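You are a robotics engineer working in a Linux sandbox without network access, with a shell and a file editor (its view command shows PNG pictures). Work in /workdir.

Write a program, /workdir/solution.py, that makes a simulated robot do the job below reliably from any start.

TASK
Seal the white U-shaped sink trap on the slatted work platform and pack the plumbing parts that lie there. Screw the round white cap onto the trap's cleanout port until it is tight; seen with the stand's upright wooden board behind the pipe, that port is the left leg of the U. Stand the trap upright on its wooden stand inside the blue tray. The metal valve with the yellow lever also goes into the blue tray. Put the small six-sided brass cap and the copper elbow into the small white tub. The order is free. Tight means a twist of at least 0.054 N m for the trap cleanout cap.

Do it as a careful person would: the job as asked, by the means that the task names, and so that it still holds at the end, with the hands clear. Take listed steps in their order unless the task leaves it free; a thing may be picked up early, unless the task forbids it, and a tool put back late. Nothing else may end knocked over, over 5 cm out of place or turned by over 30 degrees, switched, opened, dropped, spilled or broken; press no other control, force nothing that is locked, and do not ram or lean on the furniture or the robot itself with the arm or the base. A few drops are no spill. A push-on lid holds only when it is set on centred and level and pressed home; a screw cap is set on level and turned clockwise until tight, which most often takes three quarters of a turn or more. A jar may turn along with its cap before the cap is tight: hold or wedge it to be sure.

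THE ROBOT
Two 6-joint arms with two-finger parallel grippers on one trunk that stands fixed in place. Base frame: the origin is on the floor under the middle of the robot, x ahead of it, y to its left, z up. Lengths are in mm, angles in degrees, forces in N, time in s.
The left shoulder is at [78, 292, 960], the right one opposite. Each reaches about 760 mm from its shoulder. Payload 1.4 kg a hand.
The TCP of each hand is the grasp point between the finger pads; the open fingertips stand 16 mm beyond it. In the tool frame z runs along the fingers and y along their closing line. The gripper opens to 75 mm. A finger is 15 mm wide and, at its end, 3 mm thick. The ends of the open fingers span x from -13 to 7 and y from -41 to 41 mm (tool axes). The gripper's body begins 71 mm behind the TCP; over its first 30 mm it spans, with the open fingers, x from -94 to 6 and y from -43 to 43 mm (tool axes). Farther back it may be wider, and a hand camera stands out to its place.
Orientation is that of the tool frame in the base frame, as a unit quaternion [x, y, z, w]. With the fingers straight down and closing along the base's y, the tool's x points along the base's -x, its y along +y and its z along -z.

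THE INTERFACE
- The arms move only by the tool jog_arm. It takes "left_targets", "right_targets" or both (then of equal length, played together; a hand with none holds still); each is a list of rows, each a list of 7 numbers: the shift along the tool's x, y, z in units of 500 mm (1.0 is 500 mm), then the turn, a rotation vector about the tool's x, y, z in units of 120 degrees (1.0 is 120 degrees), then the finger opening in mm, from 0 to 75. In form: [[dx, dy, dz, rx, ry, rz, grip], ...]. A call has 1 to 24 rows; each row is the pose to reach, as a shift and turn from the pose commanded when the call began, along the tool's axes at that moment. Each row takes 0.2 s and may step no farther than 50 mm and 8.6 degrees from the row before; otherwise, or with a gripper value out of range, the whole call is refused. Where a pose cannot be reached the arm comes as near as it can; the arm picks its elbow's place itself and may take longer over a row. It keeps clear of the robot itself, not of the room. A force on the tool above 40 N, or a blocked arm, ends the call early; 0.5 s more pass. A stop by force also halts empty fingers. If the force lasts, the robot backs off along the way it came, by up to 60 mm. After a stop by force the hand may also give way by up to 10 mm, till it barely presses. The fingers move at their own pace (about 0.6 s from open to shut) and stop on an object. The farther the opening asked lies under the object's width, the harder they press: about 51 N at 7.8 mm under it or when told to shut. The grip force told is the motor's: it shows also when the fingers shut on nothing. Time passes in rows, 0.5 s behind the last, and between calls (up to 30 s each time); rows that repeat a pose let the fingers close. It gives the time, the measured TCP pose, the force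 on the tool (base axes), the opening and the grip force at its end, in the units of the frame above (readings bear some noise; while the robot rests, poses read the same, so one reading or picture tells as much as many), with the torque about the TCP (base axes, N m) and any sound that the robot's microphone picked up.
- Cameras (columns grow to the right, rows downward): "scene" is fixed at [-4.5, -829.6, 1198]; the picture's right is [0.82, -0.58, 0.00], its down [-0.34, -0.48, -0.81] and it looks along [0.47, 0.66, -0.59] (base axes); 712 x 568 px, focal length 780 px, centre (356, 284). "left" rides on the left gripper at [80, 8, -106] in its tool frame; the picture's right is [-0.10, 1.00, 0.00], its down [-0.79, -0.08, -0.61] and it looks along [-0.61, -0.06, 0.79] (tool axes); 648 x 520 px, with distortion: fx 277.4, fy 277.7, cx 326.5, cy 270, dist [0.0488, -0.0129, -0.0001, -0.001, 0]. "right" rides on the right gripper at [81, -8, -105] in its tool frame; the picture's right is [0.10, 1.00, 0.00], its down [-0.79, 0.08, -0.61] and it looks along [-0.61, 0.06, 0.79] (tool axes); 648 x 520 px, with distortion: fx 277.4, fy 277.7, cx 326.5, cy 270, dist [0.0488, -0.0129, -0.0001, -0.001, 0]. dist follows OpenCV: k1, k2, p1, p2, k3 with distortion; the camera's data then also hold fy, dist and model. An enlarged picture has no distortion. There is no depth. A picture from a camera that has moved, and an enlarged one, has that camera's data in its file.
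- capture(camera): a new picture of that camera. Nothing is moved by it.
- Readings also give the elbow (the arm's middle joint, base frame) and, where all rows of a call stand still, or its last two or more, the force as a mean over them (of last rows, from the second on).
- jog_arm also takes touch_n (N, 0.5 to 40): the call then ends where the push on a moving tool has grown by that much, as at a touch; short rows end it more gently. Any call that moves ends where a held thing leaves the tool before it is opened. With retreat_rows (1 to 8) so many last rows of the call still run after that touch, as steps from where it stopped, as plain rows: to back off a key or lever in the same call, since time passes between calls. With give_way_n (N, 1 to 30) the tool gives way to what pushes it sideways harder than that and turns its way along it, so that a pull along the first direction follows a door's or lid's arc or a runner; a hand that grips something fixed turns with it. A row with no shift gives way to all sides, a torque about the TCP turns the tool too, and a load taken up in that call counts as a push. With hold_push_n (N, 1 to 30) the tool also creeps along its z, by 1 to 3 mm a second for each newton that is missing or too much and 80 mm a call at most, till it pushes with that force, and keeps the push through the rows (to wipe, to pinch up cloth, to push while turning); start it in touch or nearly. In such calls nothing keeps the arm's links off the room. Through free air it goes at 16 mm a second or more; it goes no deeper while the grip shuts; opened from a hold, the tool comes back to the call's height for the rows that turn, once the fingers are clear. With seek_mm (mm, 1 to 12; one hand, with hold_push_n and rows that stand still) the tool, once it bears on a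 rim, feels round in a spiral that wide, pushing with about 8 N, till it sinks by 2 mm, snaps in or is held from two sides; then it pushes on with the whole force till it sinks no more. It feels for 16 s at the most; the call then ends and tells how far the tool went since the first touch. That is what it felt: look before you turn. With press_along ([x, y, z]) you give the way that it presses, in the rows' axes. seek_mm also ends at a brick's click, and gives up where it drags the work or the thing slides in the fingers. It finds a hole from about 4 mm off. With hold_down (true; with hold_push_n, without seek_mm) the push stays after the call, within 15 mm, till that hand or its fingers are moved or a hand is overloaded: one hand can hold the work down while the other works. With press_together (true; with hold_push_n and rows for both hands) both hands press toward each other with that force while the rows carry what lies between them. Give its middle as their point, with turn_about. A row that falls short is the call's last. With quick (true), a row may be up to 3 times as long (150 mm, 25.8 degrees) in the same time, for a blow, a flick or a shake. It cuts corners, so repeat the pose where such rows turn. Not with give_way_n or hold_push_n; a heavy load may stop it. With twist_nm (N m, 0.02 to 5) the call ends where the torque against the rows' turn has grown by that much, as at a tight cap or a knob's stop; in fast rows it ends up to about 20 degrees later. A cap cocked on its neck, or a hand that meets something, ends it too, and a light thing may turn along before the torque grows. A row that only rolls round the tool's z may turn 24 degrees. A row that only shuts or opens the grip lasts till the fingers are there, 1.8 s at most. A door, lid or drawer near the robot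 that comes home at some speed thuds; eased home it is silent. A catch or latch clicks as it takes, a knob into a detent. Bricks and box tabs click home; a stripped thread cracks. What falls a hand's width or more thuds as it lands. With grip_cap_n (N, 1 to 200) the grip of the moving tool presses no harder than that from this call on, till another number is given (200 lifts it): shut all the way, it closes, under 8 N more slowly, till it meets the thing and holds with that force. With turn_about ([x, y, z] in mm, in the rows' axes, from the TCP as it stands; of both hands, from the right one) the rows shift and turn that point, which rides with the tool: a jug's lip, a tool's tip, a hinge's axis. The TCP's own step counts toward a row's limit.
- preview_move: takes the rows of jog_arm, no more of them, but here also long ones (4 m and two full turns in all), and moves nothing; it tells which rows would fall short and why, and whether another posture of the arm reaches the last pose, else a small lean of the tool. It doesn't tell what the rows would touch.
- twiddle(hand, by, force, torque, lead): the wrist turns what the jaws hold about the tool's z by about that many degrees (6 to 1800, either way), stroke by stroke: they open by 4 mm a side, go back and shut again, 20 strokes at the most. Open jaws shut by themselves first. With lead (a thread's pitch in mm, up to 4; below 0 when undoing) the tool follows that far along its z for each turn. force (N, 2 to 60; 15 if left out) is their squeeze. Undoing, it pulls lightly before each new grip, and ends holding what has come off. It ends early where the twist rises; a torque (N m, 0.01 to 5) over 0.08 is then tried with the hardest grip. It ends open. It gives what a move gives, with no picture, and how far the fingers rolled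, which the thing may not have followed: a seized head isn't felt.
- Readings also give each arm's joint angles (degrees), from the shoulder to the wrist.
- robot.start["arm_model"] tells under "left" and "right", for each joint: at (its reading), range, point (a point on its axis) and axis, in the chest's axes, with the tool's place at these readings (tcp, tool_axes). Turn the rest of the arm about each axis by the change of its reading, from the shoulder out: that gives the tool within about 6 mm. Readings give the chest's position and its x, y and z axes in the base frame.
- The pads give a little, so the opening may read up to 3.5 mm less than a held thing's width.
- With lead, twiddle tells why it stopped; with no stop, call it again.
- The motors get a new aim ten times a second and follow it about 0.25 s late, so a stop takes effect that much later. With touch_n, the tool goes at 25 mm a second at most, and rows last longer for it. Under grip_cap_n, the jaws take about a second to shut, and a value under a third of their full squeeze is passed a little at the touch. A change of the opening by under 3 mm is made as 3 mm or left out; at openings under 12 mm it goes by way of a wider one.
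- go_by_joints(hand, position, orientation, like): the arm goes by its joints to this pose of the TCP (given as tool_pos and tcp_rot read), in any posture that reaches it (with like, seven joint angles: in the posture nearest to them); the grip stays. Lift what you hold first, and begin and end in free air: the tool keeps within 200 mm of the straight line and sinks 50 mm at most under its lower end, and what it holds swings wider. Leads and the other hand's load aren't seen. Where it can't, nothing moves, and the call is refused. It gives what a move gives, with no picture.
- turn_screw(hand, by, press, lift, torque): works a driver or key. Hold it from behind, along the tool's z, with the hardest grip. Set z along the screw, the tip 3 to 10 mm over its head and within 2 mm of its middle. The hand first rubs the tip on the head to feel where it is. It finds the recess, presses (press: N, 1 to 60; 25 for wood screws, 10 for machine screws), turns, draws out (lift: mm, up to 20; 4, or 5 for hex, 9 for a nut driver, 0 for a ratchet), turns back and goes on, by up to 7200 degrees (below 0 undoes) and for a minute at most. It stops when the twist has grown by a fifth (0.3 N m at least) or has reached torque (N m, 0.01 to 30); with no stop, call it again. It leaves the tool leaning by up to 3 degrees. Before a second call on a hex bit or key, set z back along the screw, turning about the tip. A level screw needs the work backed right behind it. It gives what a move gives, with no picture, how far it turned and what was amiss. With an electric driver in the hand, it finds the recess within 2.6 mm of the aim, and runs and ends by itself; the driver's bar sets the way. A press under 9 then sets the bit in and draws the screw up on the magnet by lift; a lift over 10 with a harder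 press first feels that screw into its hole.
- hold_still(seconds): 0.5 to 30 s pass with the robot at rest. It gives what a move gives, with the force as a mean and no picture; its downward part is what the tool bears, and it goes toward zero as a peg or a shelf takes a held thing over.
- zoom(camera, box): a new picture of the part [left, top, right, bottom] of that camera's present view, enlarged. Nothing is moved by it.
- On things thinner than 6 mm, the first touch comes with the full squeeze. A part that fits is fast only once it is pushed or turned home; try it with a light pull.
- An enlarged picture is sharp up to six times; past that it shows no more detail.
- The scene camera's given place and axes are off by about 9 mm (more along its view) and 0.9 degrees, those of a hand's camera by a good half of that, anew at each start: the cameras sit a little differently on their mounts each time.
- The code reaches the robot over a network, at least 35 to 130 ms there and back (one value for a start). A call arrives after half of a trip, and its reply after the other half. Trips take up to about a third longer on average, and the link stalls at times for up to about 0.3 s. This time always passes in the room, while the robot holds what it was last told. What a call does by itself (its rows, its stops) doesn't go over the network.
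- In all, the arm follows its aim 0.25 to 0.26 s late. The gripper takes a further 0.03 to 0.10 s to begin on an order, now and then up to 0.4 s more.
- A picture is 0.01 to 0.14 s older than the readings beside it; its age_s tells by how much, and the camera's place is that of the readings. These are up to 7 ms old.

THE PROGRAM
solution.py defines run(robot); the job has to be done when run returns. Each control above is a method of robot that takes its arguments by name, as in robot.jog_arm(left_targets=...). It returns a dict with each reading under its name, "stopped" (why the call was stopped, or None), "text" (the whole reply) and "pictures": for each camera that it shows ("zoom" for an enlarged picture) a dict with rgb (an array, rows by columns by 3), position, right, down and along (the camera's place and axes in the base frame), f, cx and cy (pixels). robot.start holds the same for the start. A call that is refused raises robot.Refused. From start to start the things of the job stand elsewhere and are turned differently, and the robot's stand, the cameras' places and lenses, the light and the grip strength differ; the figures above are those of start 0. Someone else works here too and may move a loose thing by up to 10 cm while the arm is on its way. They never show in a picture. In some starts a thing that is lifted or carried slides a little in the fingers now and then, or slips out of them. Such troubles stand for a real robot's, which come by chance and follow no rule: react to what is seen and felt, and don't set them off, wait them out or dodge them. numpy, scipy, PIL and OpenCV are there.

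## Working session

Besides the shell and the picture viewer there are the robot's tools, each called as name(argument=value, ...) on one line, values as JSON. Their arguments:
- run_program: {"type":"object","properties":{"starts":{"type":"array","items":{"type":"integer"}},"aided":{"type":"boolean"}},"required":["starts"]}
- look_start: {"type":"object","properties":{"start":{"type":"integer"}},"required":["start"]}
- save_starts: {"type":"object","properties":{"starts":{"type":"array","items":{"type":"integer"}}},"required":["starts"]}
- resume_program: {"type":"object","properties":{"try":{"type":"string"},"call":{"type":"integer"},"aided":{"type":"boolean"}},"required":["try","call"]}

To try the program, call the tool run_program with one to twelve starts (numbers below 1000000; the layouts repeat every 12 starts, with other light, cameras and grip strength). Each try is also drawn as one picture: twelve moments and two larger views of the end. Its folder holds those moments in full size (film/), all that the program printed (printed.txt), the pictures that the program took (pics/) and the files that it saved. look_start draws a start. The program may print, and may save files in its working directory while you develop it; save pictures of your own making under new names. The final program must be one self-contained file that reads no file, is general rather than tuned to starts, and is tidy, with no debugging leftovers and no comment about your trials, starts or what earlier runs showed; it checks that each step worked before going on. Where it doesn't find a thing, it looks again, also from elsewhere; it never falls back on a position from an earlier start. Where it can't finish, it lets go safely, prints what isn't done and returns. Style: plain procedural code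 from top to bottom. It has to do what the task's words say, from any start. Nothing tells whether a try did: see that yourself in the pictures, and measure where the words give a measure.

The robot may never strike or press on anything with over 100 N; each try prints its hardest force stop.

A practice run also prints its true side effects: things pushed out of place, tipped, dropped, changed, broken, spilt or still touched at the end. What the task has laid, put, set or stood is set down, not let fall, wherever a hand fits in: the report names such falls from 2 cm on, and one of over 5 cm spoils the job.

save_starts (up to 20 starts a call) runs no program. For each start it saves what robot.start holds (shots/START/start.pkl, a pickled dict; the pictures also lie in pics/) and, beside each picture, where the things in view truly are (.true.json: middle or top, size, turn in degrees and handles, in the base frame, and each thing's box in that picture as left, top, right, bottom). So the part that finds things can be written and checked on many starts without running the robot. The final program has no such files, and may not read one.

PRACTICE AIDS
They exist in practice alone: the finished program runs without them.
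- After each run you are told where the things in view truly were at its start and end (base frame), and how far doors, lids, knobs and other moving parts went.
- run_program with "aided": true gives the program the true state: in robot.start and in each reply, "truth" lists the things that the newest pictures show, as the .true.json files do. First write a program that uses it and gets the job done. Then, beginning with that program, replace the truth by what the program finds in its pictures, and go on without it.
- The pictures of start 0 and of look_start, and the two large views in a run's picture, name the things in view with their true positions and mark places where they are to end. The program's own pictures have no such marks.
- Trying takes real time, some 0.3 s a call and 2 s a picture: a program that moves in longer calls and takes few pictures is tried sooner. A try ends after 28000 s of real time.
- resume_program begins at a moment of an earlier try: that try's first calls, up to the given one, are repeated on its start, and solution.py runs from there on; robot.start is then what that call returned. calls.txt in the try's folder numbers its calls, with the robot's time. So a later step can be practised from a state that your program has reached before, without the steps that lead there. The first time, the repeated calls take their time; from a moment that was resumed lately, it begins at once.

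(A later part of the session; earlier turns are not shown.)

View /workdir/m0.png

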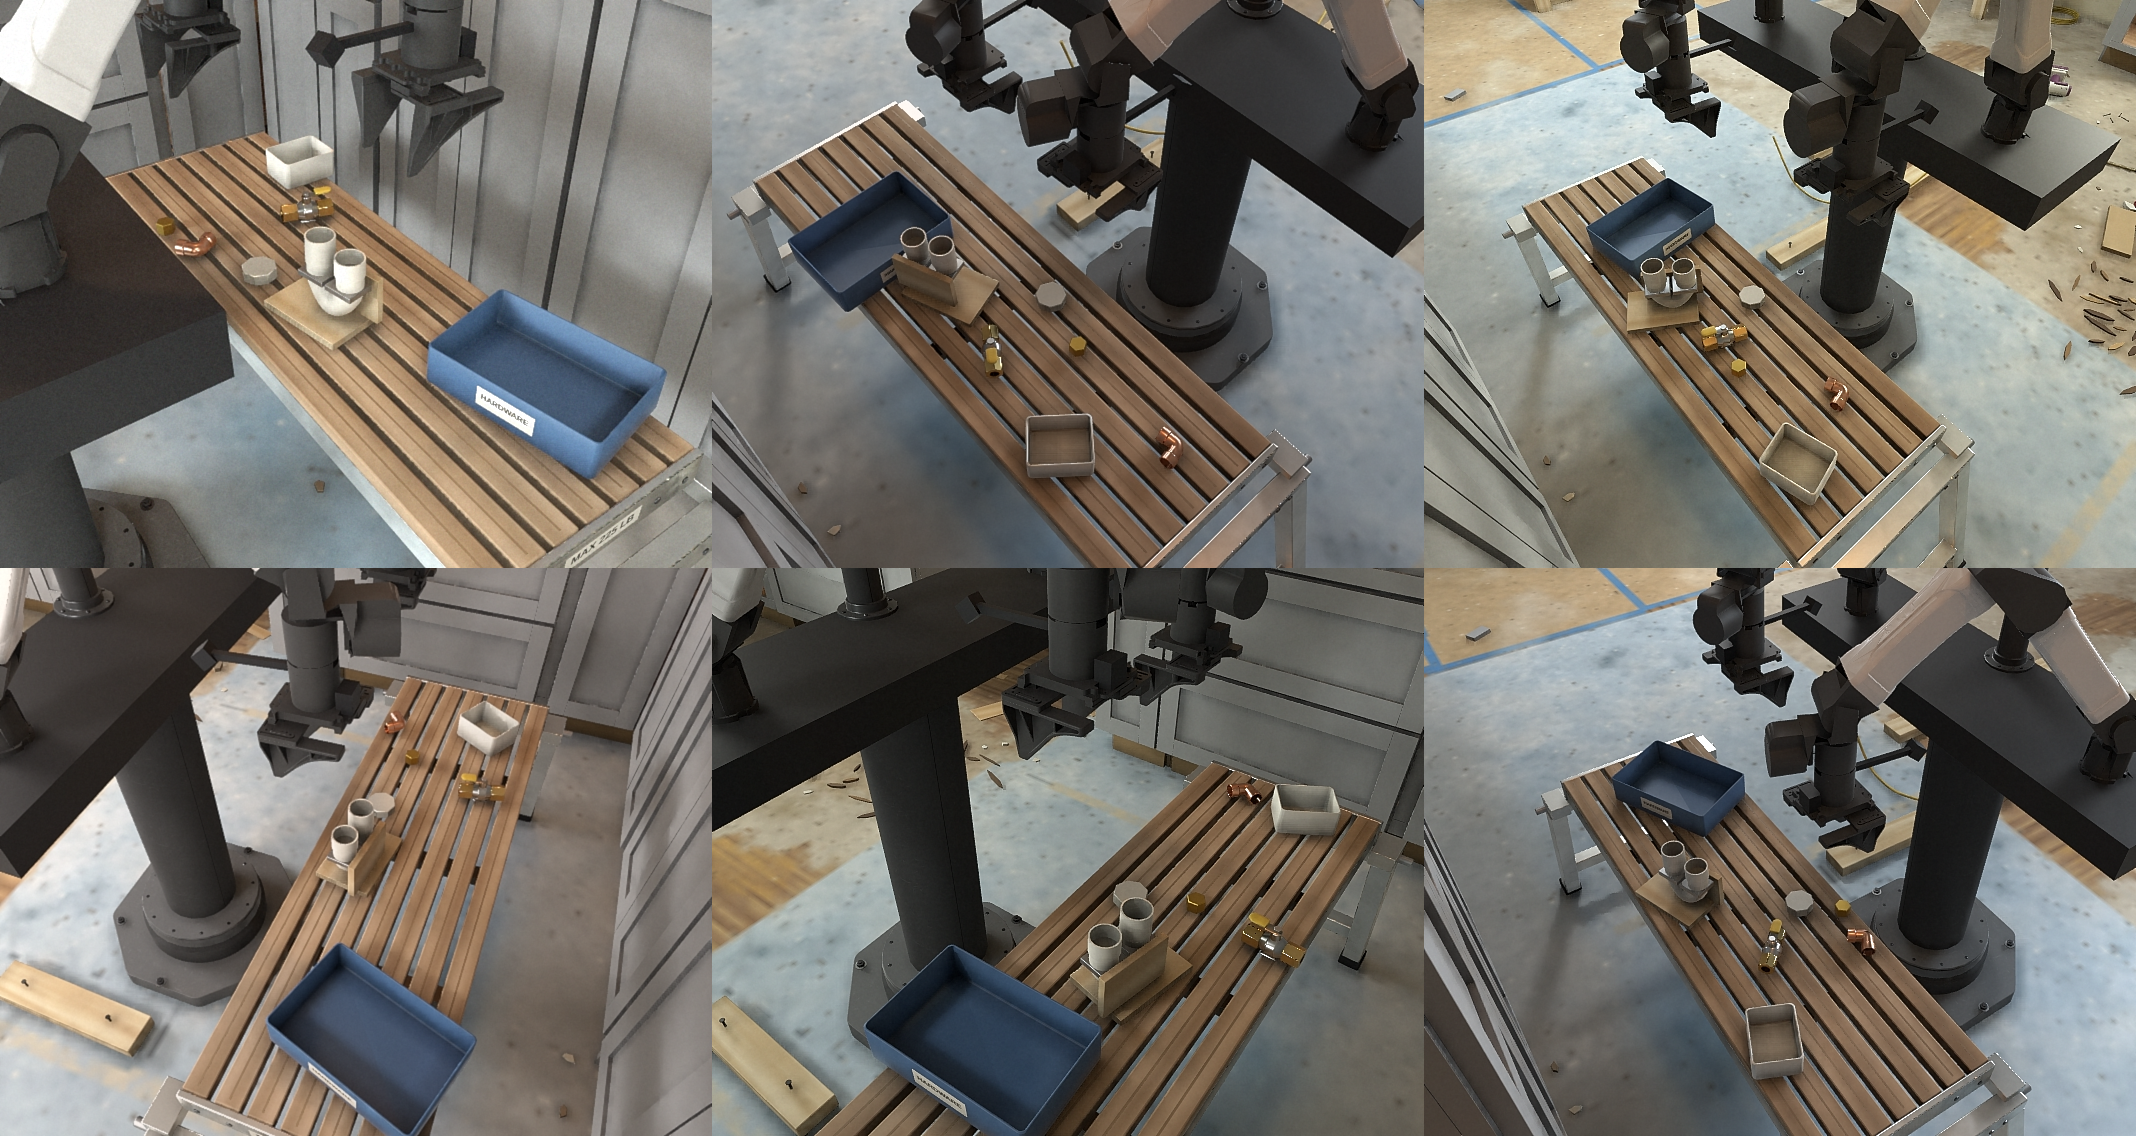

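View /workdir/m1.png

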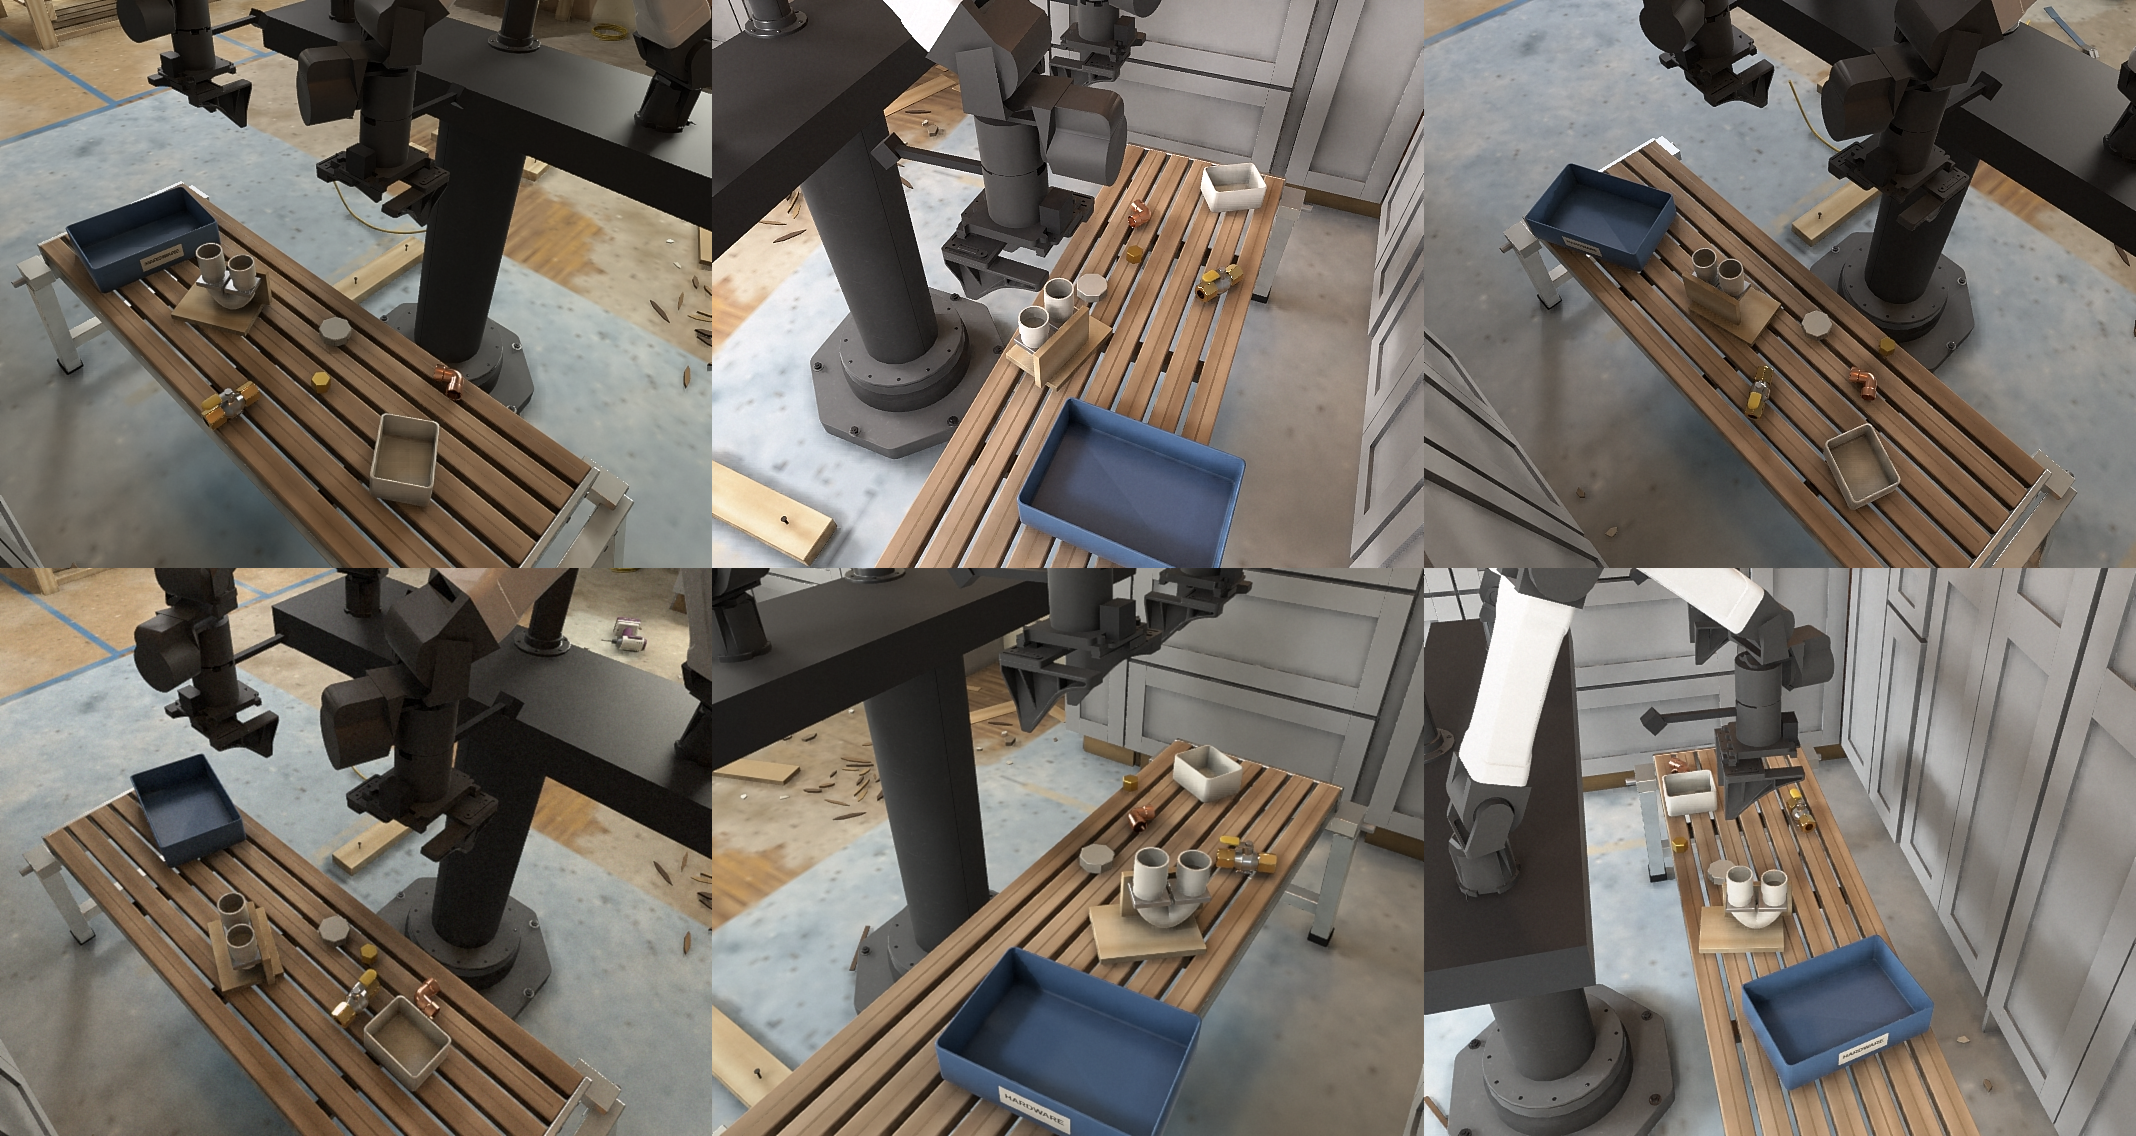

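```bash
cd /workdir; python3 -c "
from PIL import Image
for c in ('left','right'):
  for k in range(2):
    W=Image.new('RGB',(648*3,520*2))
    for i in range(6):
        W.paste(Image.open(f'/workdir/shots/{k*6+i}/pics/000_{c}.png'),((i%3)*648,(i//3)*520))
    W.save(f'/workdir/m{c}{k}.png')
"
```

```text
(no output)
```

View /workdir/mleft0.png

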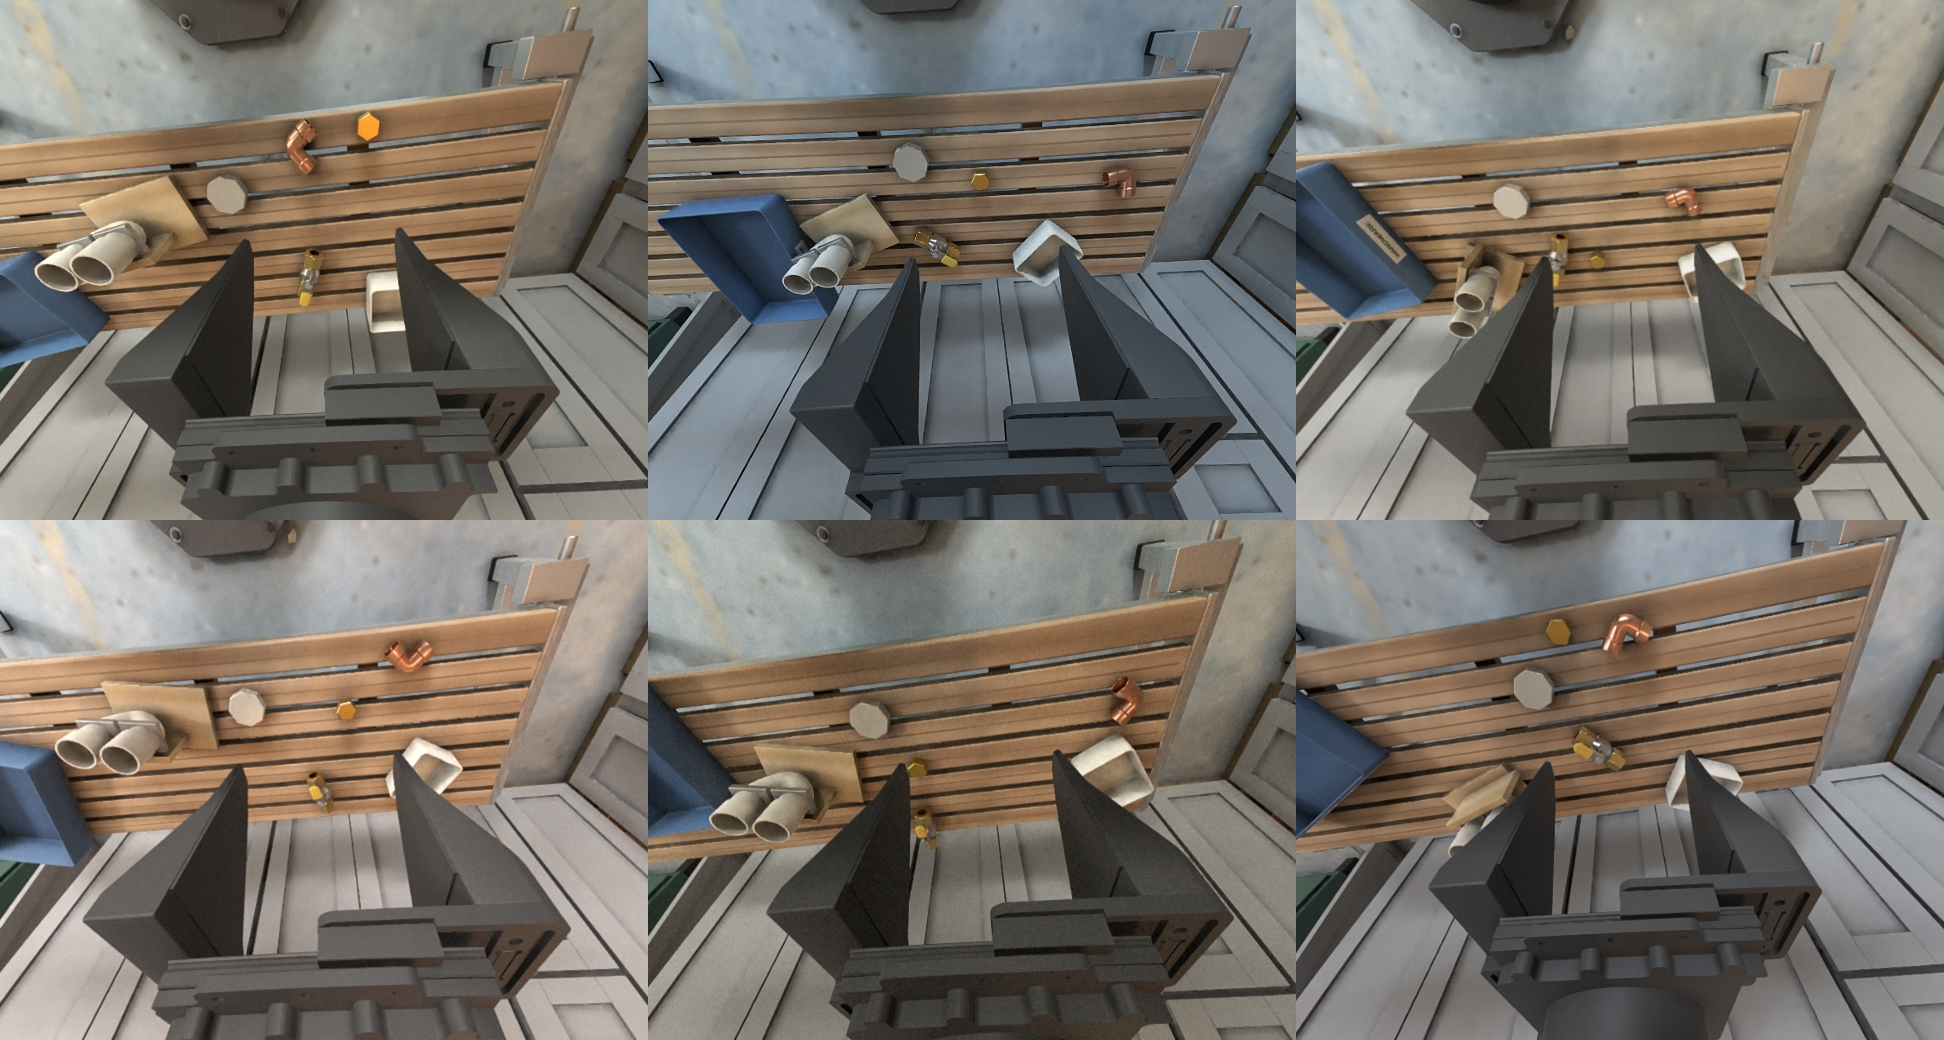

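View /workdir/mright1.png

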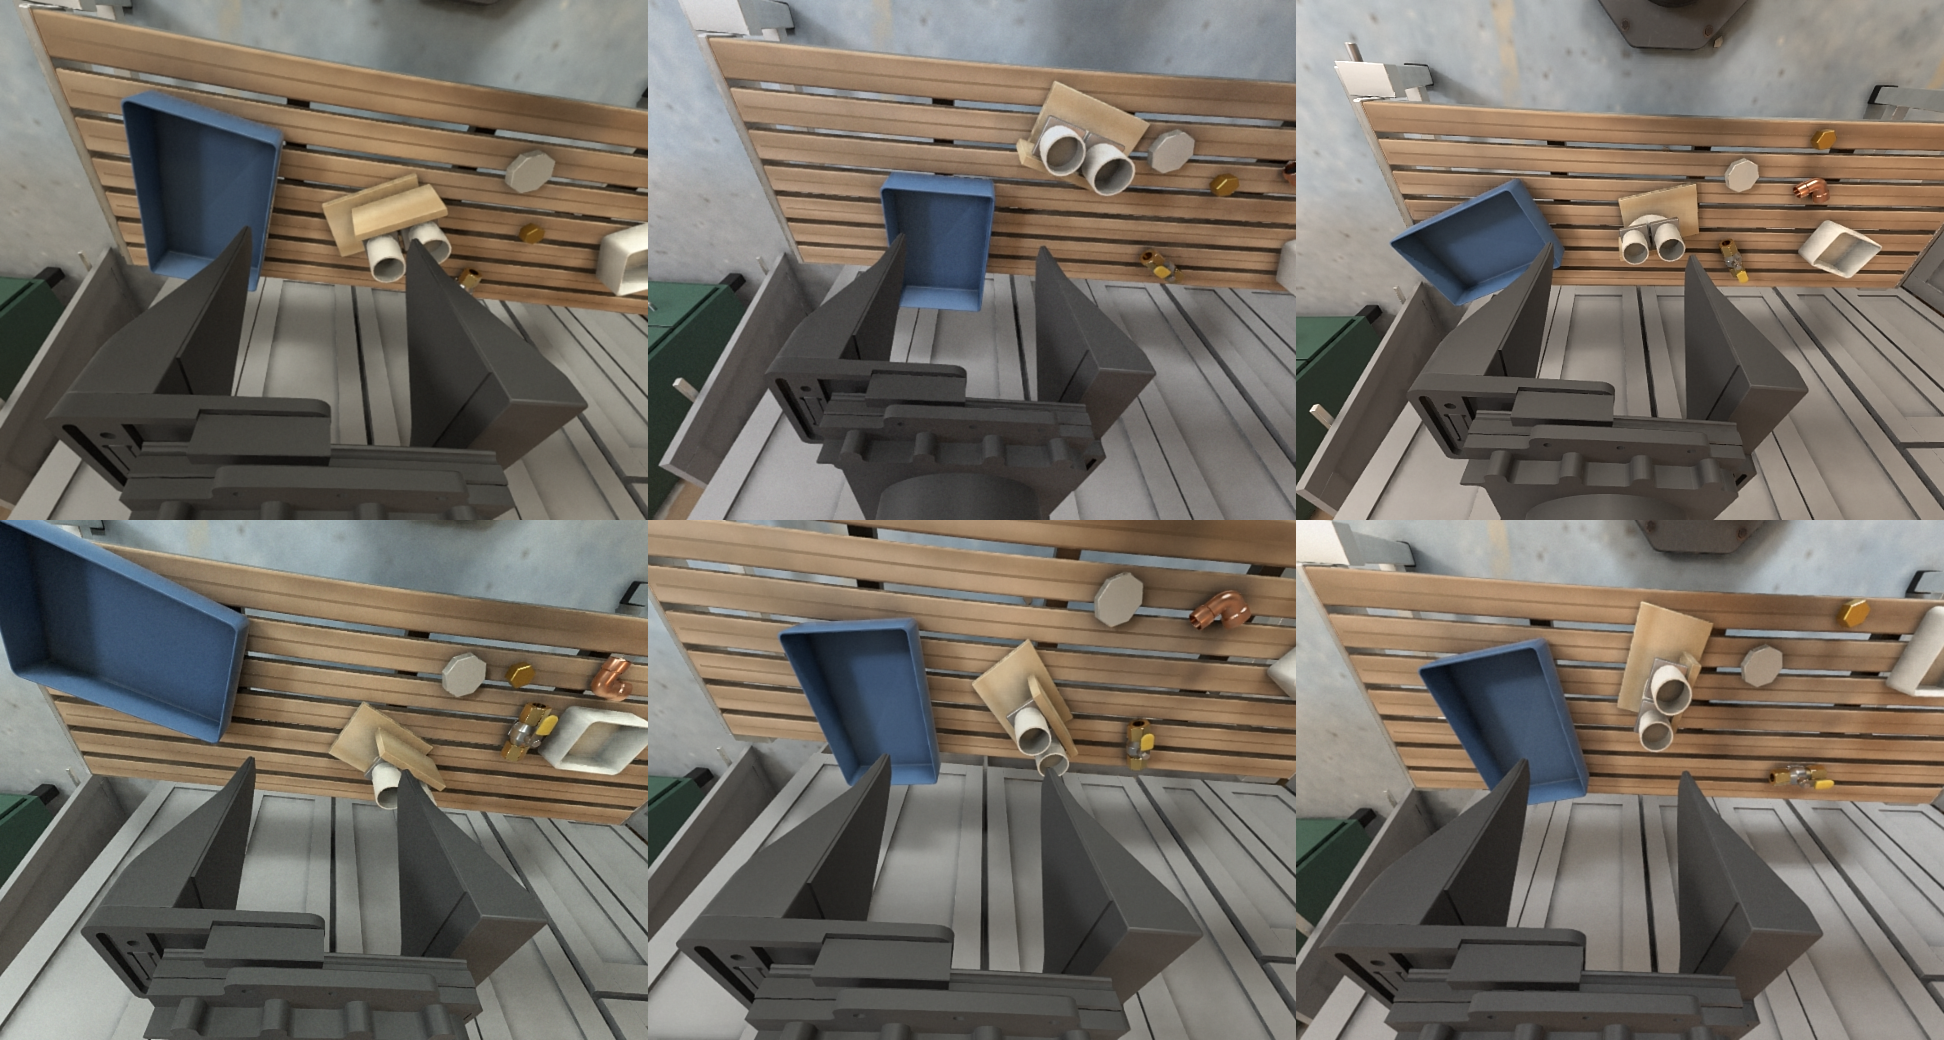

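```bash
mkdir -p /workdir/dev; cd /workdir; cat > solution.py <<'EOF'
import numpy as np, pickle, time, os, sys
from scipy.spatial.transform import Rotation as Rot

def down(yaw, pitch=0):
    return Rot.from_euler('z', yaw, degrees=True) * Rot.from_euler('y', 180 + pitch, degrees=True)

def run(robot):
    print(os.getcwd(), sys.version, os.cpu_count())
    print([a for a in dir(robot) if not a.startswith('_')])
    log = []
    st = {'r': robot.start}
    def move(hand, p, R, grip=75):
        r = st['r']
        p0 = np.array(r[hand + '_tool_pos']); R0 = Rot.from_quat(r[hand + '_tcp_rot'])
        d = R0.inv().apply(np.array(p) - p0); w = (R0.inv() * R).as_rotvec(degrees=True)
        n = int(max(np.linalg.norm(d) / 35, np.linalg.norm(w) / 7, 1)) + 1
        rows = [[*(d * (i + 1) / n / 500), *(w * (i + 1) / n / 120), grip] for i in range(n)]
        t = time.time()
        r = robot.jog_arm(**{hand + '_targets': rows})
        st['r'] = r
        print('move', hand, p, 'err', np.round(np.array(r[hand + '_tool_pos']) - p, 1), np.round((Rot.from_quat(r[hand + '_tcp_rot']) * R.inv()).as_rotvec(degrees=True), 2), r['stopped'], list(r['pictures']), round(time.time() - t, 2))
        log.append(r)
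        return r
    r = move('right', [400, -400, 800], down(0))
    print(r['text']); print(r.keys()); print(r.get('truth'))
    r = move('left', [450, -60, 740], down(0, 25))
    print(r['text'])
    r = robot.capture(camera='left'); print(r['text']); print(r.keys()); log.append(r)
    r = robot.zoom(camera='left', box=[150, 50, 450, 290]); print(r['text']); print({k: v for k, v in r['pictures']['zoom'].items() if k != 'rgb'}, r['pictures']['zoom']['rgb'].shape); log.append(r)
    for box in ([250, 215, 400, 360], [230, 240, 300, 300], [270, 175, 345, 235], [145, 205, 230, 270]):
        r = robot.zoom(camera='scene', box=box); log.append(r)
    r = move('left', [440, -100, 690], down(0, 0))
    r = move('left', [440, -100, 690], down(0, 0))
    r = robot.capture(camera='left'); log.append(r)
    r = move('left', [420, 30, 690], down(0, 0))
    r = move('left', [420, 30, 570], down(0, 0))
    r = move('left', [420, 30, 570], down(0, 0))
    r = robot.capture(camera='left'); log.append(r)
    r = robot.preview_move(left_targets=[[0, 0, -0.2, 0, 0, 0, 75], [0, 0, -0.2, 0, 0, 1, 75], [0, 0, -0.2, 0, 0, -1.3, 75], [-1, 0, -0.2, 0, 0, 0, 75]]); print(r)
    r = robot.hold_still(seconds=0.5); print(r['text'])
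    pickle.dump(log, open('log.pkl', 'wb'))
EOF
```

```text
(no output)
```

run_program(starts=[0], aided=true)

```text
start 0: the program ran to its end; ended at 10 s after 17 calls; force stops 0; side effects: none; picture: runs/002_start0/film.png
truly, at the start (base frame, mm): sink trap middle [451.0, -105.0, 565.0], turned -79.0 degrees; parts tray top [581.0, -391.0, 503.0], turned -78.0 degrees; brass test cap middle [356.0, 226.0, 510.0], turned 83.0 degrees; small white tub middle [636.0, 260.0, 525.0], turned 179.0 degrees; copper elbow middle [371.0, 144.0, 512.0], turned -54.0 degrees; ball valve middle [564.0, 124.0, 522.0], turned -19.0 degrees; parts tray middle [581.0, -391.0, 530.0], turned -78.0 degrees; trap cleanout cap middle [420.0, 30.0, 509.0], turned 0.0 degrees; ball valve lever middle [578.0, 119.0, 548.0], turned to 0.0 degrees (shut 90.0, open 0.0); work platform middle [503.0, -51.0, 460.0], turned 90.0 degrees
truly, at the end (base frame, mm): sink trap middle [451.0, -105.0, 565.0], turned -79.0 degrees; parts tray top [581.0, -391.0, 503.0], turned -78.0 degrees; brass test cap middle [356.0, 226.0, 510.0], turned 83.0 degrees; small white tub middle [636.0, 260.0, 525.0], turned 179.0 degrees; copper elbow middle [371.0, 144.0, 512.0], turned -54.0 degrees; ball valve middle [564.0, 124.0, 522.0], turned -19.0 degrees; parts tray middle [581.0, -391.0, 530.0], turned -78.0 degrees; trap cleanout cap middle [420.0, 30.0, 509.0], turned 0.0 degrees; work platform middle [503.0, -51.0, 460.0], turned 90.0 degrees; ball valve lever middle [578.0, 119.0, 548.0], turned to 0.0 degrees (shut 90.0, open 0.0)
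truly, parts that move: ball valve lever turns from 90 (shut) to 0 (open) degrees: 0 at the start, 0 to 0 on the way, 0 at the end
and 70.0 degrees; no clear posture reaches the last pose from here)', 'left hand would fall short': 'row 3, 4 (row 3: joint 6 at its end (1 is at the shoulder); short by 2.0 mm and 70.0 degrees; no clear posture reaches the last pose from here)', 'truth': [{'name': 'sink trap', 'centre': [451.0, -105.0, 565.0], 'size': [155.0, 100.0, 130.0], 'yaw': -79.0, 'tilt': 0, 'foot_top_z': [500.0, 630.0]}, {'name': 'parts tray', 'top': [581.0, -391.0, 503.0], 'size': [228.0, 148.0], 'yaw': -78.0}, {'name': 'brass test cap', 'centre': [356.0, 226.0, 510.0], 'size': [30.0, 26.0, 20.0], 'yaw': 83.0, 'tilt': 0, 'foot_top_z': [500.0, 520.0]}, {'name': 'small white tub', 'centre': [636.0, 260.0, 525.0], 'size': [100.0, 80.0, 50.0], 'yaw': 179.0, 'tilt': 0, 'foot_top_z': [500.0, 550.0]}, {'name': 'copper elbow', 'centre': [371.0, 144.0, 512.0], 'size': [48.0, 48.0, 25.0], 'yaw': -54.0, 'tilt': 0, 'foot_top_z': [500.0, 525.0]}, {'name': 'ball valve', 'centre': [564.0, 124.0, 522.0], 'size': [85.0, 34.0, 44.0], 'yaw': -19.0, 'tilt': 0, 'foot_top_z': [500.0, 544.0]}, {'name': 'parts tray', 'centre': [581.0, -391.0, 530.0], 'size': [240.0, 160.0, 60.0], 'yaw': -78.0, 'tilt': 0, 'foot_top_z': [500.0, 560.0]}, {'name': 'trap cleanout cap', 'centre': [420.0, 30.0, 509.0], 'size': [54.0, 54.0, 18.0], 'yaw': 0.0, 'tilt': 0, 'foot_top_z': [500.0, 518.0]}, {'name': 'work platform', 'centre': [503.0, -51.0, 460.0], 'size': [1113.0, 424.0, 80.0], 'yaw': 90.0, 'tilt': 0, 'foot_top_z': [420.0, 500.0]}, {'name': 'ball valve lever', 'centre': [578.0, 119.0, 548.0], 'handles': [[592.0, 114.0, 551.0]], 'moves': 'turns', 'axis': [0.0, 0.0, -1.0], 'pivot': [564.0, 124.0, 545.0],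 'now': 0.0, 'shut_open': [90.0, 0.0]}], 'pictures': {}}
time_s: 10.0
left_tool_pos: [416.6, 33.5, 566.7]
left_tcp_rot: [0.001, 1.0, 0.004, -0.004]
left_ft_force: [1.5, -1.1, 0.3]
left_mean force: [1.17, -0.63, 0.71]
left_wrist_torque: [0.04, 0.03, 0.02]
left_opening: 75.2
left_finger_force: 0.0
left_joint angles: [33.7, 90.0, 0.0, 51.2, 39.5, 90.1, 33.6]
left_elbow: [296.0, 142.1, 960.0]
right_tool_pos: [398.7, -399.0, 797.1]
right_tcp_rot: [0.003, 1.0, 0.003, -0.005]
right_ft_force: [2.2, -0.9, -1.0]
right_mean force: [2.0, -0.46, -0.91]
right_wrist_torque: [-0.04, 0.04, -0.03]
right_opening: 75.2
right_finger_force: 0.1
right_joint angles: [-14.6, 38.0, 0.0, 97.0, 45.6, 89.8, -14.3]
right_elbow: [236.9, -345.9, 1168.1]
chest position: [-0.1, 0.0, 959.9]
chest axes: [[1.0, 0.0, 0.0], [0.0, 1.0, 0.0], [0.0, 0.0, 1.0]]
```

```bash
cd /workdir; ls -R runs/002_start0 | head -80; cut -c1-700 runs/002_start0/printed.txt | grep -v "^left_\|^right_\|^chest"; cat runs/002_start0/calls.txt | cut -c1-200
```

```text
runs/002_start0:
calls.txt
film
film.png
log.pkl
pics
printed.txt
solution.py

runs/002_start0/film:
00_0s.png
01_0s.png
02_0s.png
03_5s.png
04_5s.png
05_5s.png
06_5s.png
07_5s.png
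08_5s.png
09_10s.png
10_10s.png
11_10s.png

runs/002_start0/pics:
000_left.json
000_left.png
000_right.json
000_right.png
000_scene.json
000_scene.png
003_left.json
003_left.png
004_zoom.json
004_zoom.png
005_zoom.json
005_zoom.png
006_zoom.json
006_zoom.png
007_zoom.json
007_zoom.png
008_zoom.json
008_zoom.png
012_left.json
012_left.png
016_left.json
016_left.png
/workdir/runs/002_start0 3.13.15 (main, Aug  5 2026, 12:25:43) [GCC 15.3.0] 2
['Refused', 'start']
move right [400, -400, 800] err [-1.5  1.  -3.2] [ 0.46  0.69 -0.34] None [] 1.68
time_s: 1.6
right joints allow a turn about the tool's z of: [140.0, -100.0]
dict_keys(['stopped', 'text', 'time_s', 'left_tool_pos', 'left_tcp_rot', 'left_ft_force', 'left_wrist_torque', 'left_opening', 'left_finger_force', 'left_joint angles', 'left_elbow', 'right_tool_pos', 'right_tcp_rot', 'right_ft_force', 'right_wrist_torque', 'right_opening', 'right_finger_force', 'right_joint angles', 'right_elbow', "right joints allow a turn about the tool's z of", 'chest position', 'chest axes', 'truth', 'pictures'])
[{'name': 'sink trap', 'centre': [451.0, -105.0, 565.0], 'size': [155.0, 100.0, 130.0], 'yaw': -79.0, 'tilt': 0, 'foot_top_z': [500.0, 630.0]}, {'name': 'parts tray', 'top': [581.0, -391.0, 503.0], 'size': [228.0, 148.0], 'yaw': -78.0}, {'name': 'brass test cap', 'centre': [356.0, 226.0, 510.0], 'size': [30.0, 26.0, 20.0], 'yaw': 83.0, 'tilt': 0, 'foot_top_z': [500.0, 520.0]}, {'name': 'small white tub', 'centre': [636.0, 260.0, 525.0], 'size': [100.0, 80.0, 50.0], 'yaw': 179.0, 'tilt': 0, 'foot_top_z': [500.0, 550.0]}, {'name': 'copper elbow', 'centre': [371.0, 144.0, 512.0], 'size': [48.0, 48.0, 25.0], 'yaw': -54.0, 'tilt': 0, 'foot_top_z': [500.0, 525.0]}, {'name': 'ball valve', 'centre':
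move left [450, -60, 740] err [-6.6 67.8 14.6] [ -4.33 -17.65   0.14] None [] 1.5
time_s: 3.2
left hand out of reach, approached as far as the arm can: row 5 (row 5: joint 4 at its end (1 is at the shoulder); short by 24.0 mm and 3.0 degrees)
left joints allow a turn about the tool's z of: [0.0, -80.0]
taken
dict_keys(['stopped', 'text', 'taken', 'truth', 'pictures'])
2.19 times; it has an f, cx and cy of its own
{'position': array([380.2,  24.7, 870.2]), 'right': array([ 0.1086,  0.9897, -0.0933]), 'down': array([ 0.8506, -0.0439,  0.5239]), 'along': array([ 0.5144, -0.1363, -0.8466]), 'f': 607.9, 'cx': 379.5, 'cy': 472.7, 'age_s': 0.051} (520, 648, 3)
move left [440, -100, 690] err [18.1 87.7 55. ] [-7.22  2.64 -0.8 ] None [] 0.8
move left [440, -100, 690] err [ 6.3 84.9 21.3] [-5.85  4.47 -0.8 ] None [] 0.77
move left [420, 30, 690] err [-46.6  28.1  35.4] [ 7.23 10.68  0.  ] None [] 1.15
move left [420, 30, 570] err [20.3 -8.6 15.8] [-1.49 -2.86  0.46] None [] 1.51
move left [420, 30, 570] err [-3.1  3.3 -3.1] [ 0.46  0.46 -0.11] None [] 0.94
{'stopped': None, 'text': 'left hand would fall short: row 3, 4 (row 3: joint 6 at its end (1 is at the shoulder); short by 2.0 mm and 70.0 degrees; no clear posture reaches the last pose from here)', 'left hand would fall short': 'row 3, 4 (row 3: joint 6 at its end (1 is at the shoulder); short by 2.0 mm and 70.0 degrees; no clear posture reaches the last pose from here)', 'truth': [{'name': 'sink trap', 'centre': [451.0, -105.0, 565.0], 'size': [155.0, 100.0, 130.0], 'yaw': -79.0, 'tilt': 0, 'foot_top_z': [500.0, 630.0]}, {'name': 'parts tray', 'top': [581.0, -391.0, 503.0], 'size': [228.0, 148.0], 'yaw': -78.0}, {'name': 'brass test cap', 'centre': [356.0, 226.0, 510.0], 'size': [30.0, 2
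time_s: 10.0
1 1.6 s jog_arm
2 3.2 s jog_arm
3 3.2 s capture
4 3.3 s zoom
5 3.4 s zoom
6 3.4 s zoom
7 3.5 s zoom
8 3.6 s zoom
9 4.3 s jog_arm
10 5.1 s jog_arm
11 5.2 s capture
12 6.4 s jog_arm
13 7.9 s jog_arm
14 8.9 s jog_arm
15 8.9 s capture
16 9.0 s preview_move
17 10.0 s hold_still
```

```bash
cd /workdir; cat > dev/mont.py <<'EOF'
import sys
from PIL import Image, ImageDraw
def mont(files, out, cols=3, scale=1.0, label=True):
    ims=[Image.open(f).convert('RGB') if isinstance(f,str) else Image.fromarray(f) for f in files]
    w=int(max(i.width for i in ims)*scale); h=int(max(i.height for i in ims)*scale)
    rows=(len(ims)+cols-1)//cols
    W=Image.new('RGB',(w*min(cols,len(ims)),h*rows))
    for k,i in enumerate(ims):
        i=i.resize((int(i.width*scale),int(i.height*scale)),Image.LANCZOS)
        if label and isinstance(files[k],str): ImageDraw.Draw(i).text((3,3),'/'.join(files[k].split('/')[-3:]),fill=(255,255,0))
        W.paste(i,((k%cols)*w,(k//cols)*h))
    W.save(out)
if __name__=='__main__':
    mont(sys.argv[4:],sys.argv[1],int(sys.argv[2]),float(sys.argv[3]))
EOF
P=runs/002_start0/pics; python3 dev/mont.py m.png 3 0.9 $P/005_zoom.png $P/006_zoom.png $P/007_zoom.png $P/008_zoom.png $P/004_zoom.png $P/016_left.png
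```

```text
(no output)
```

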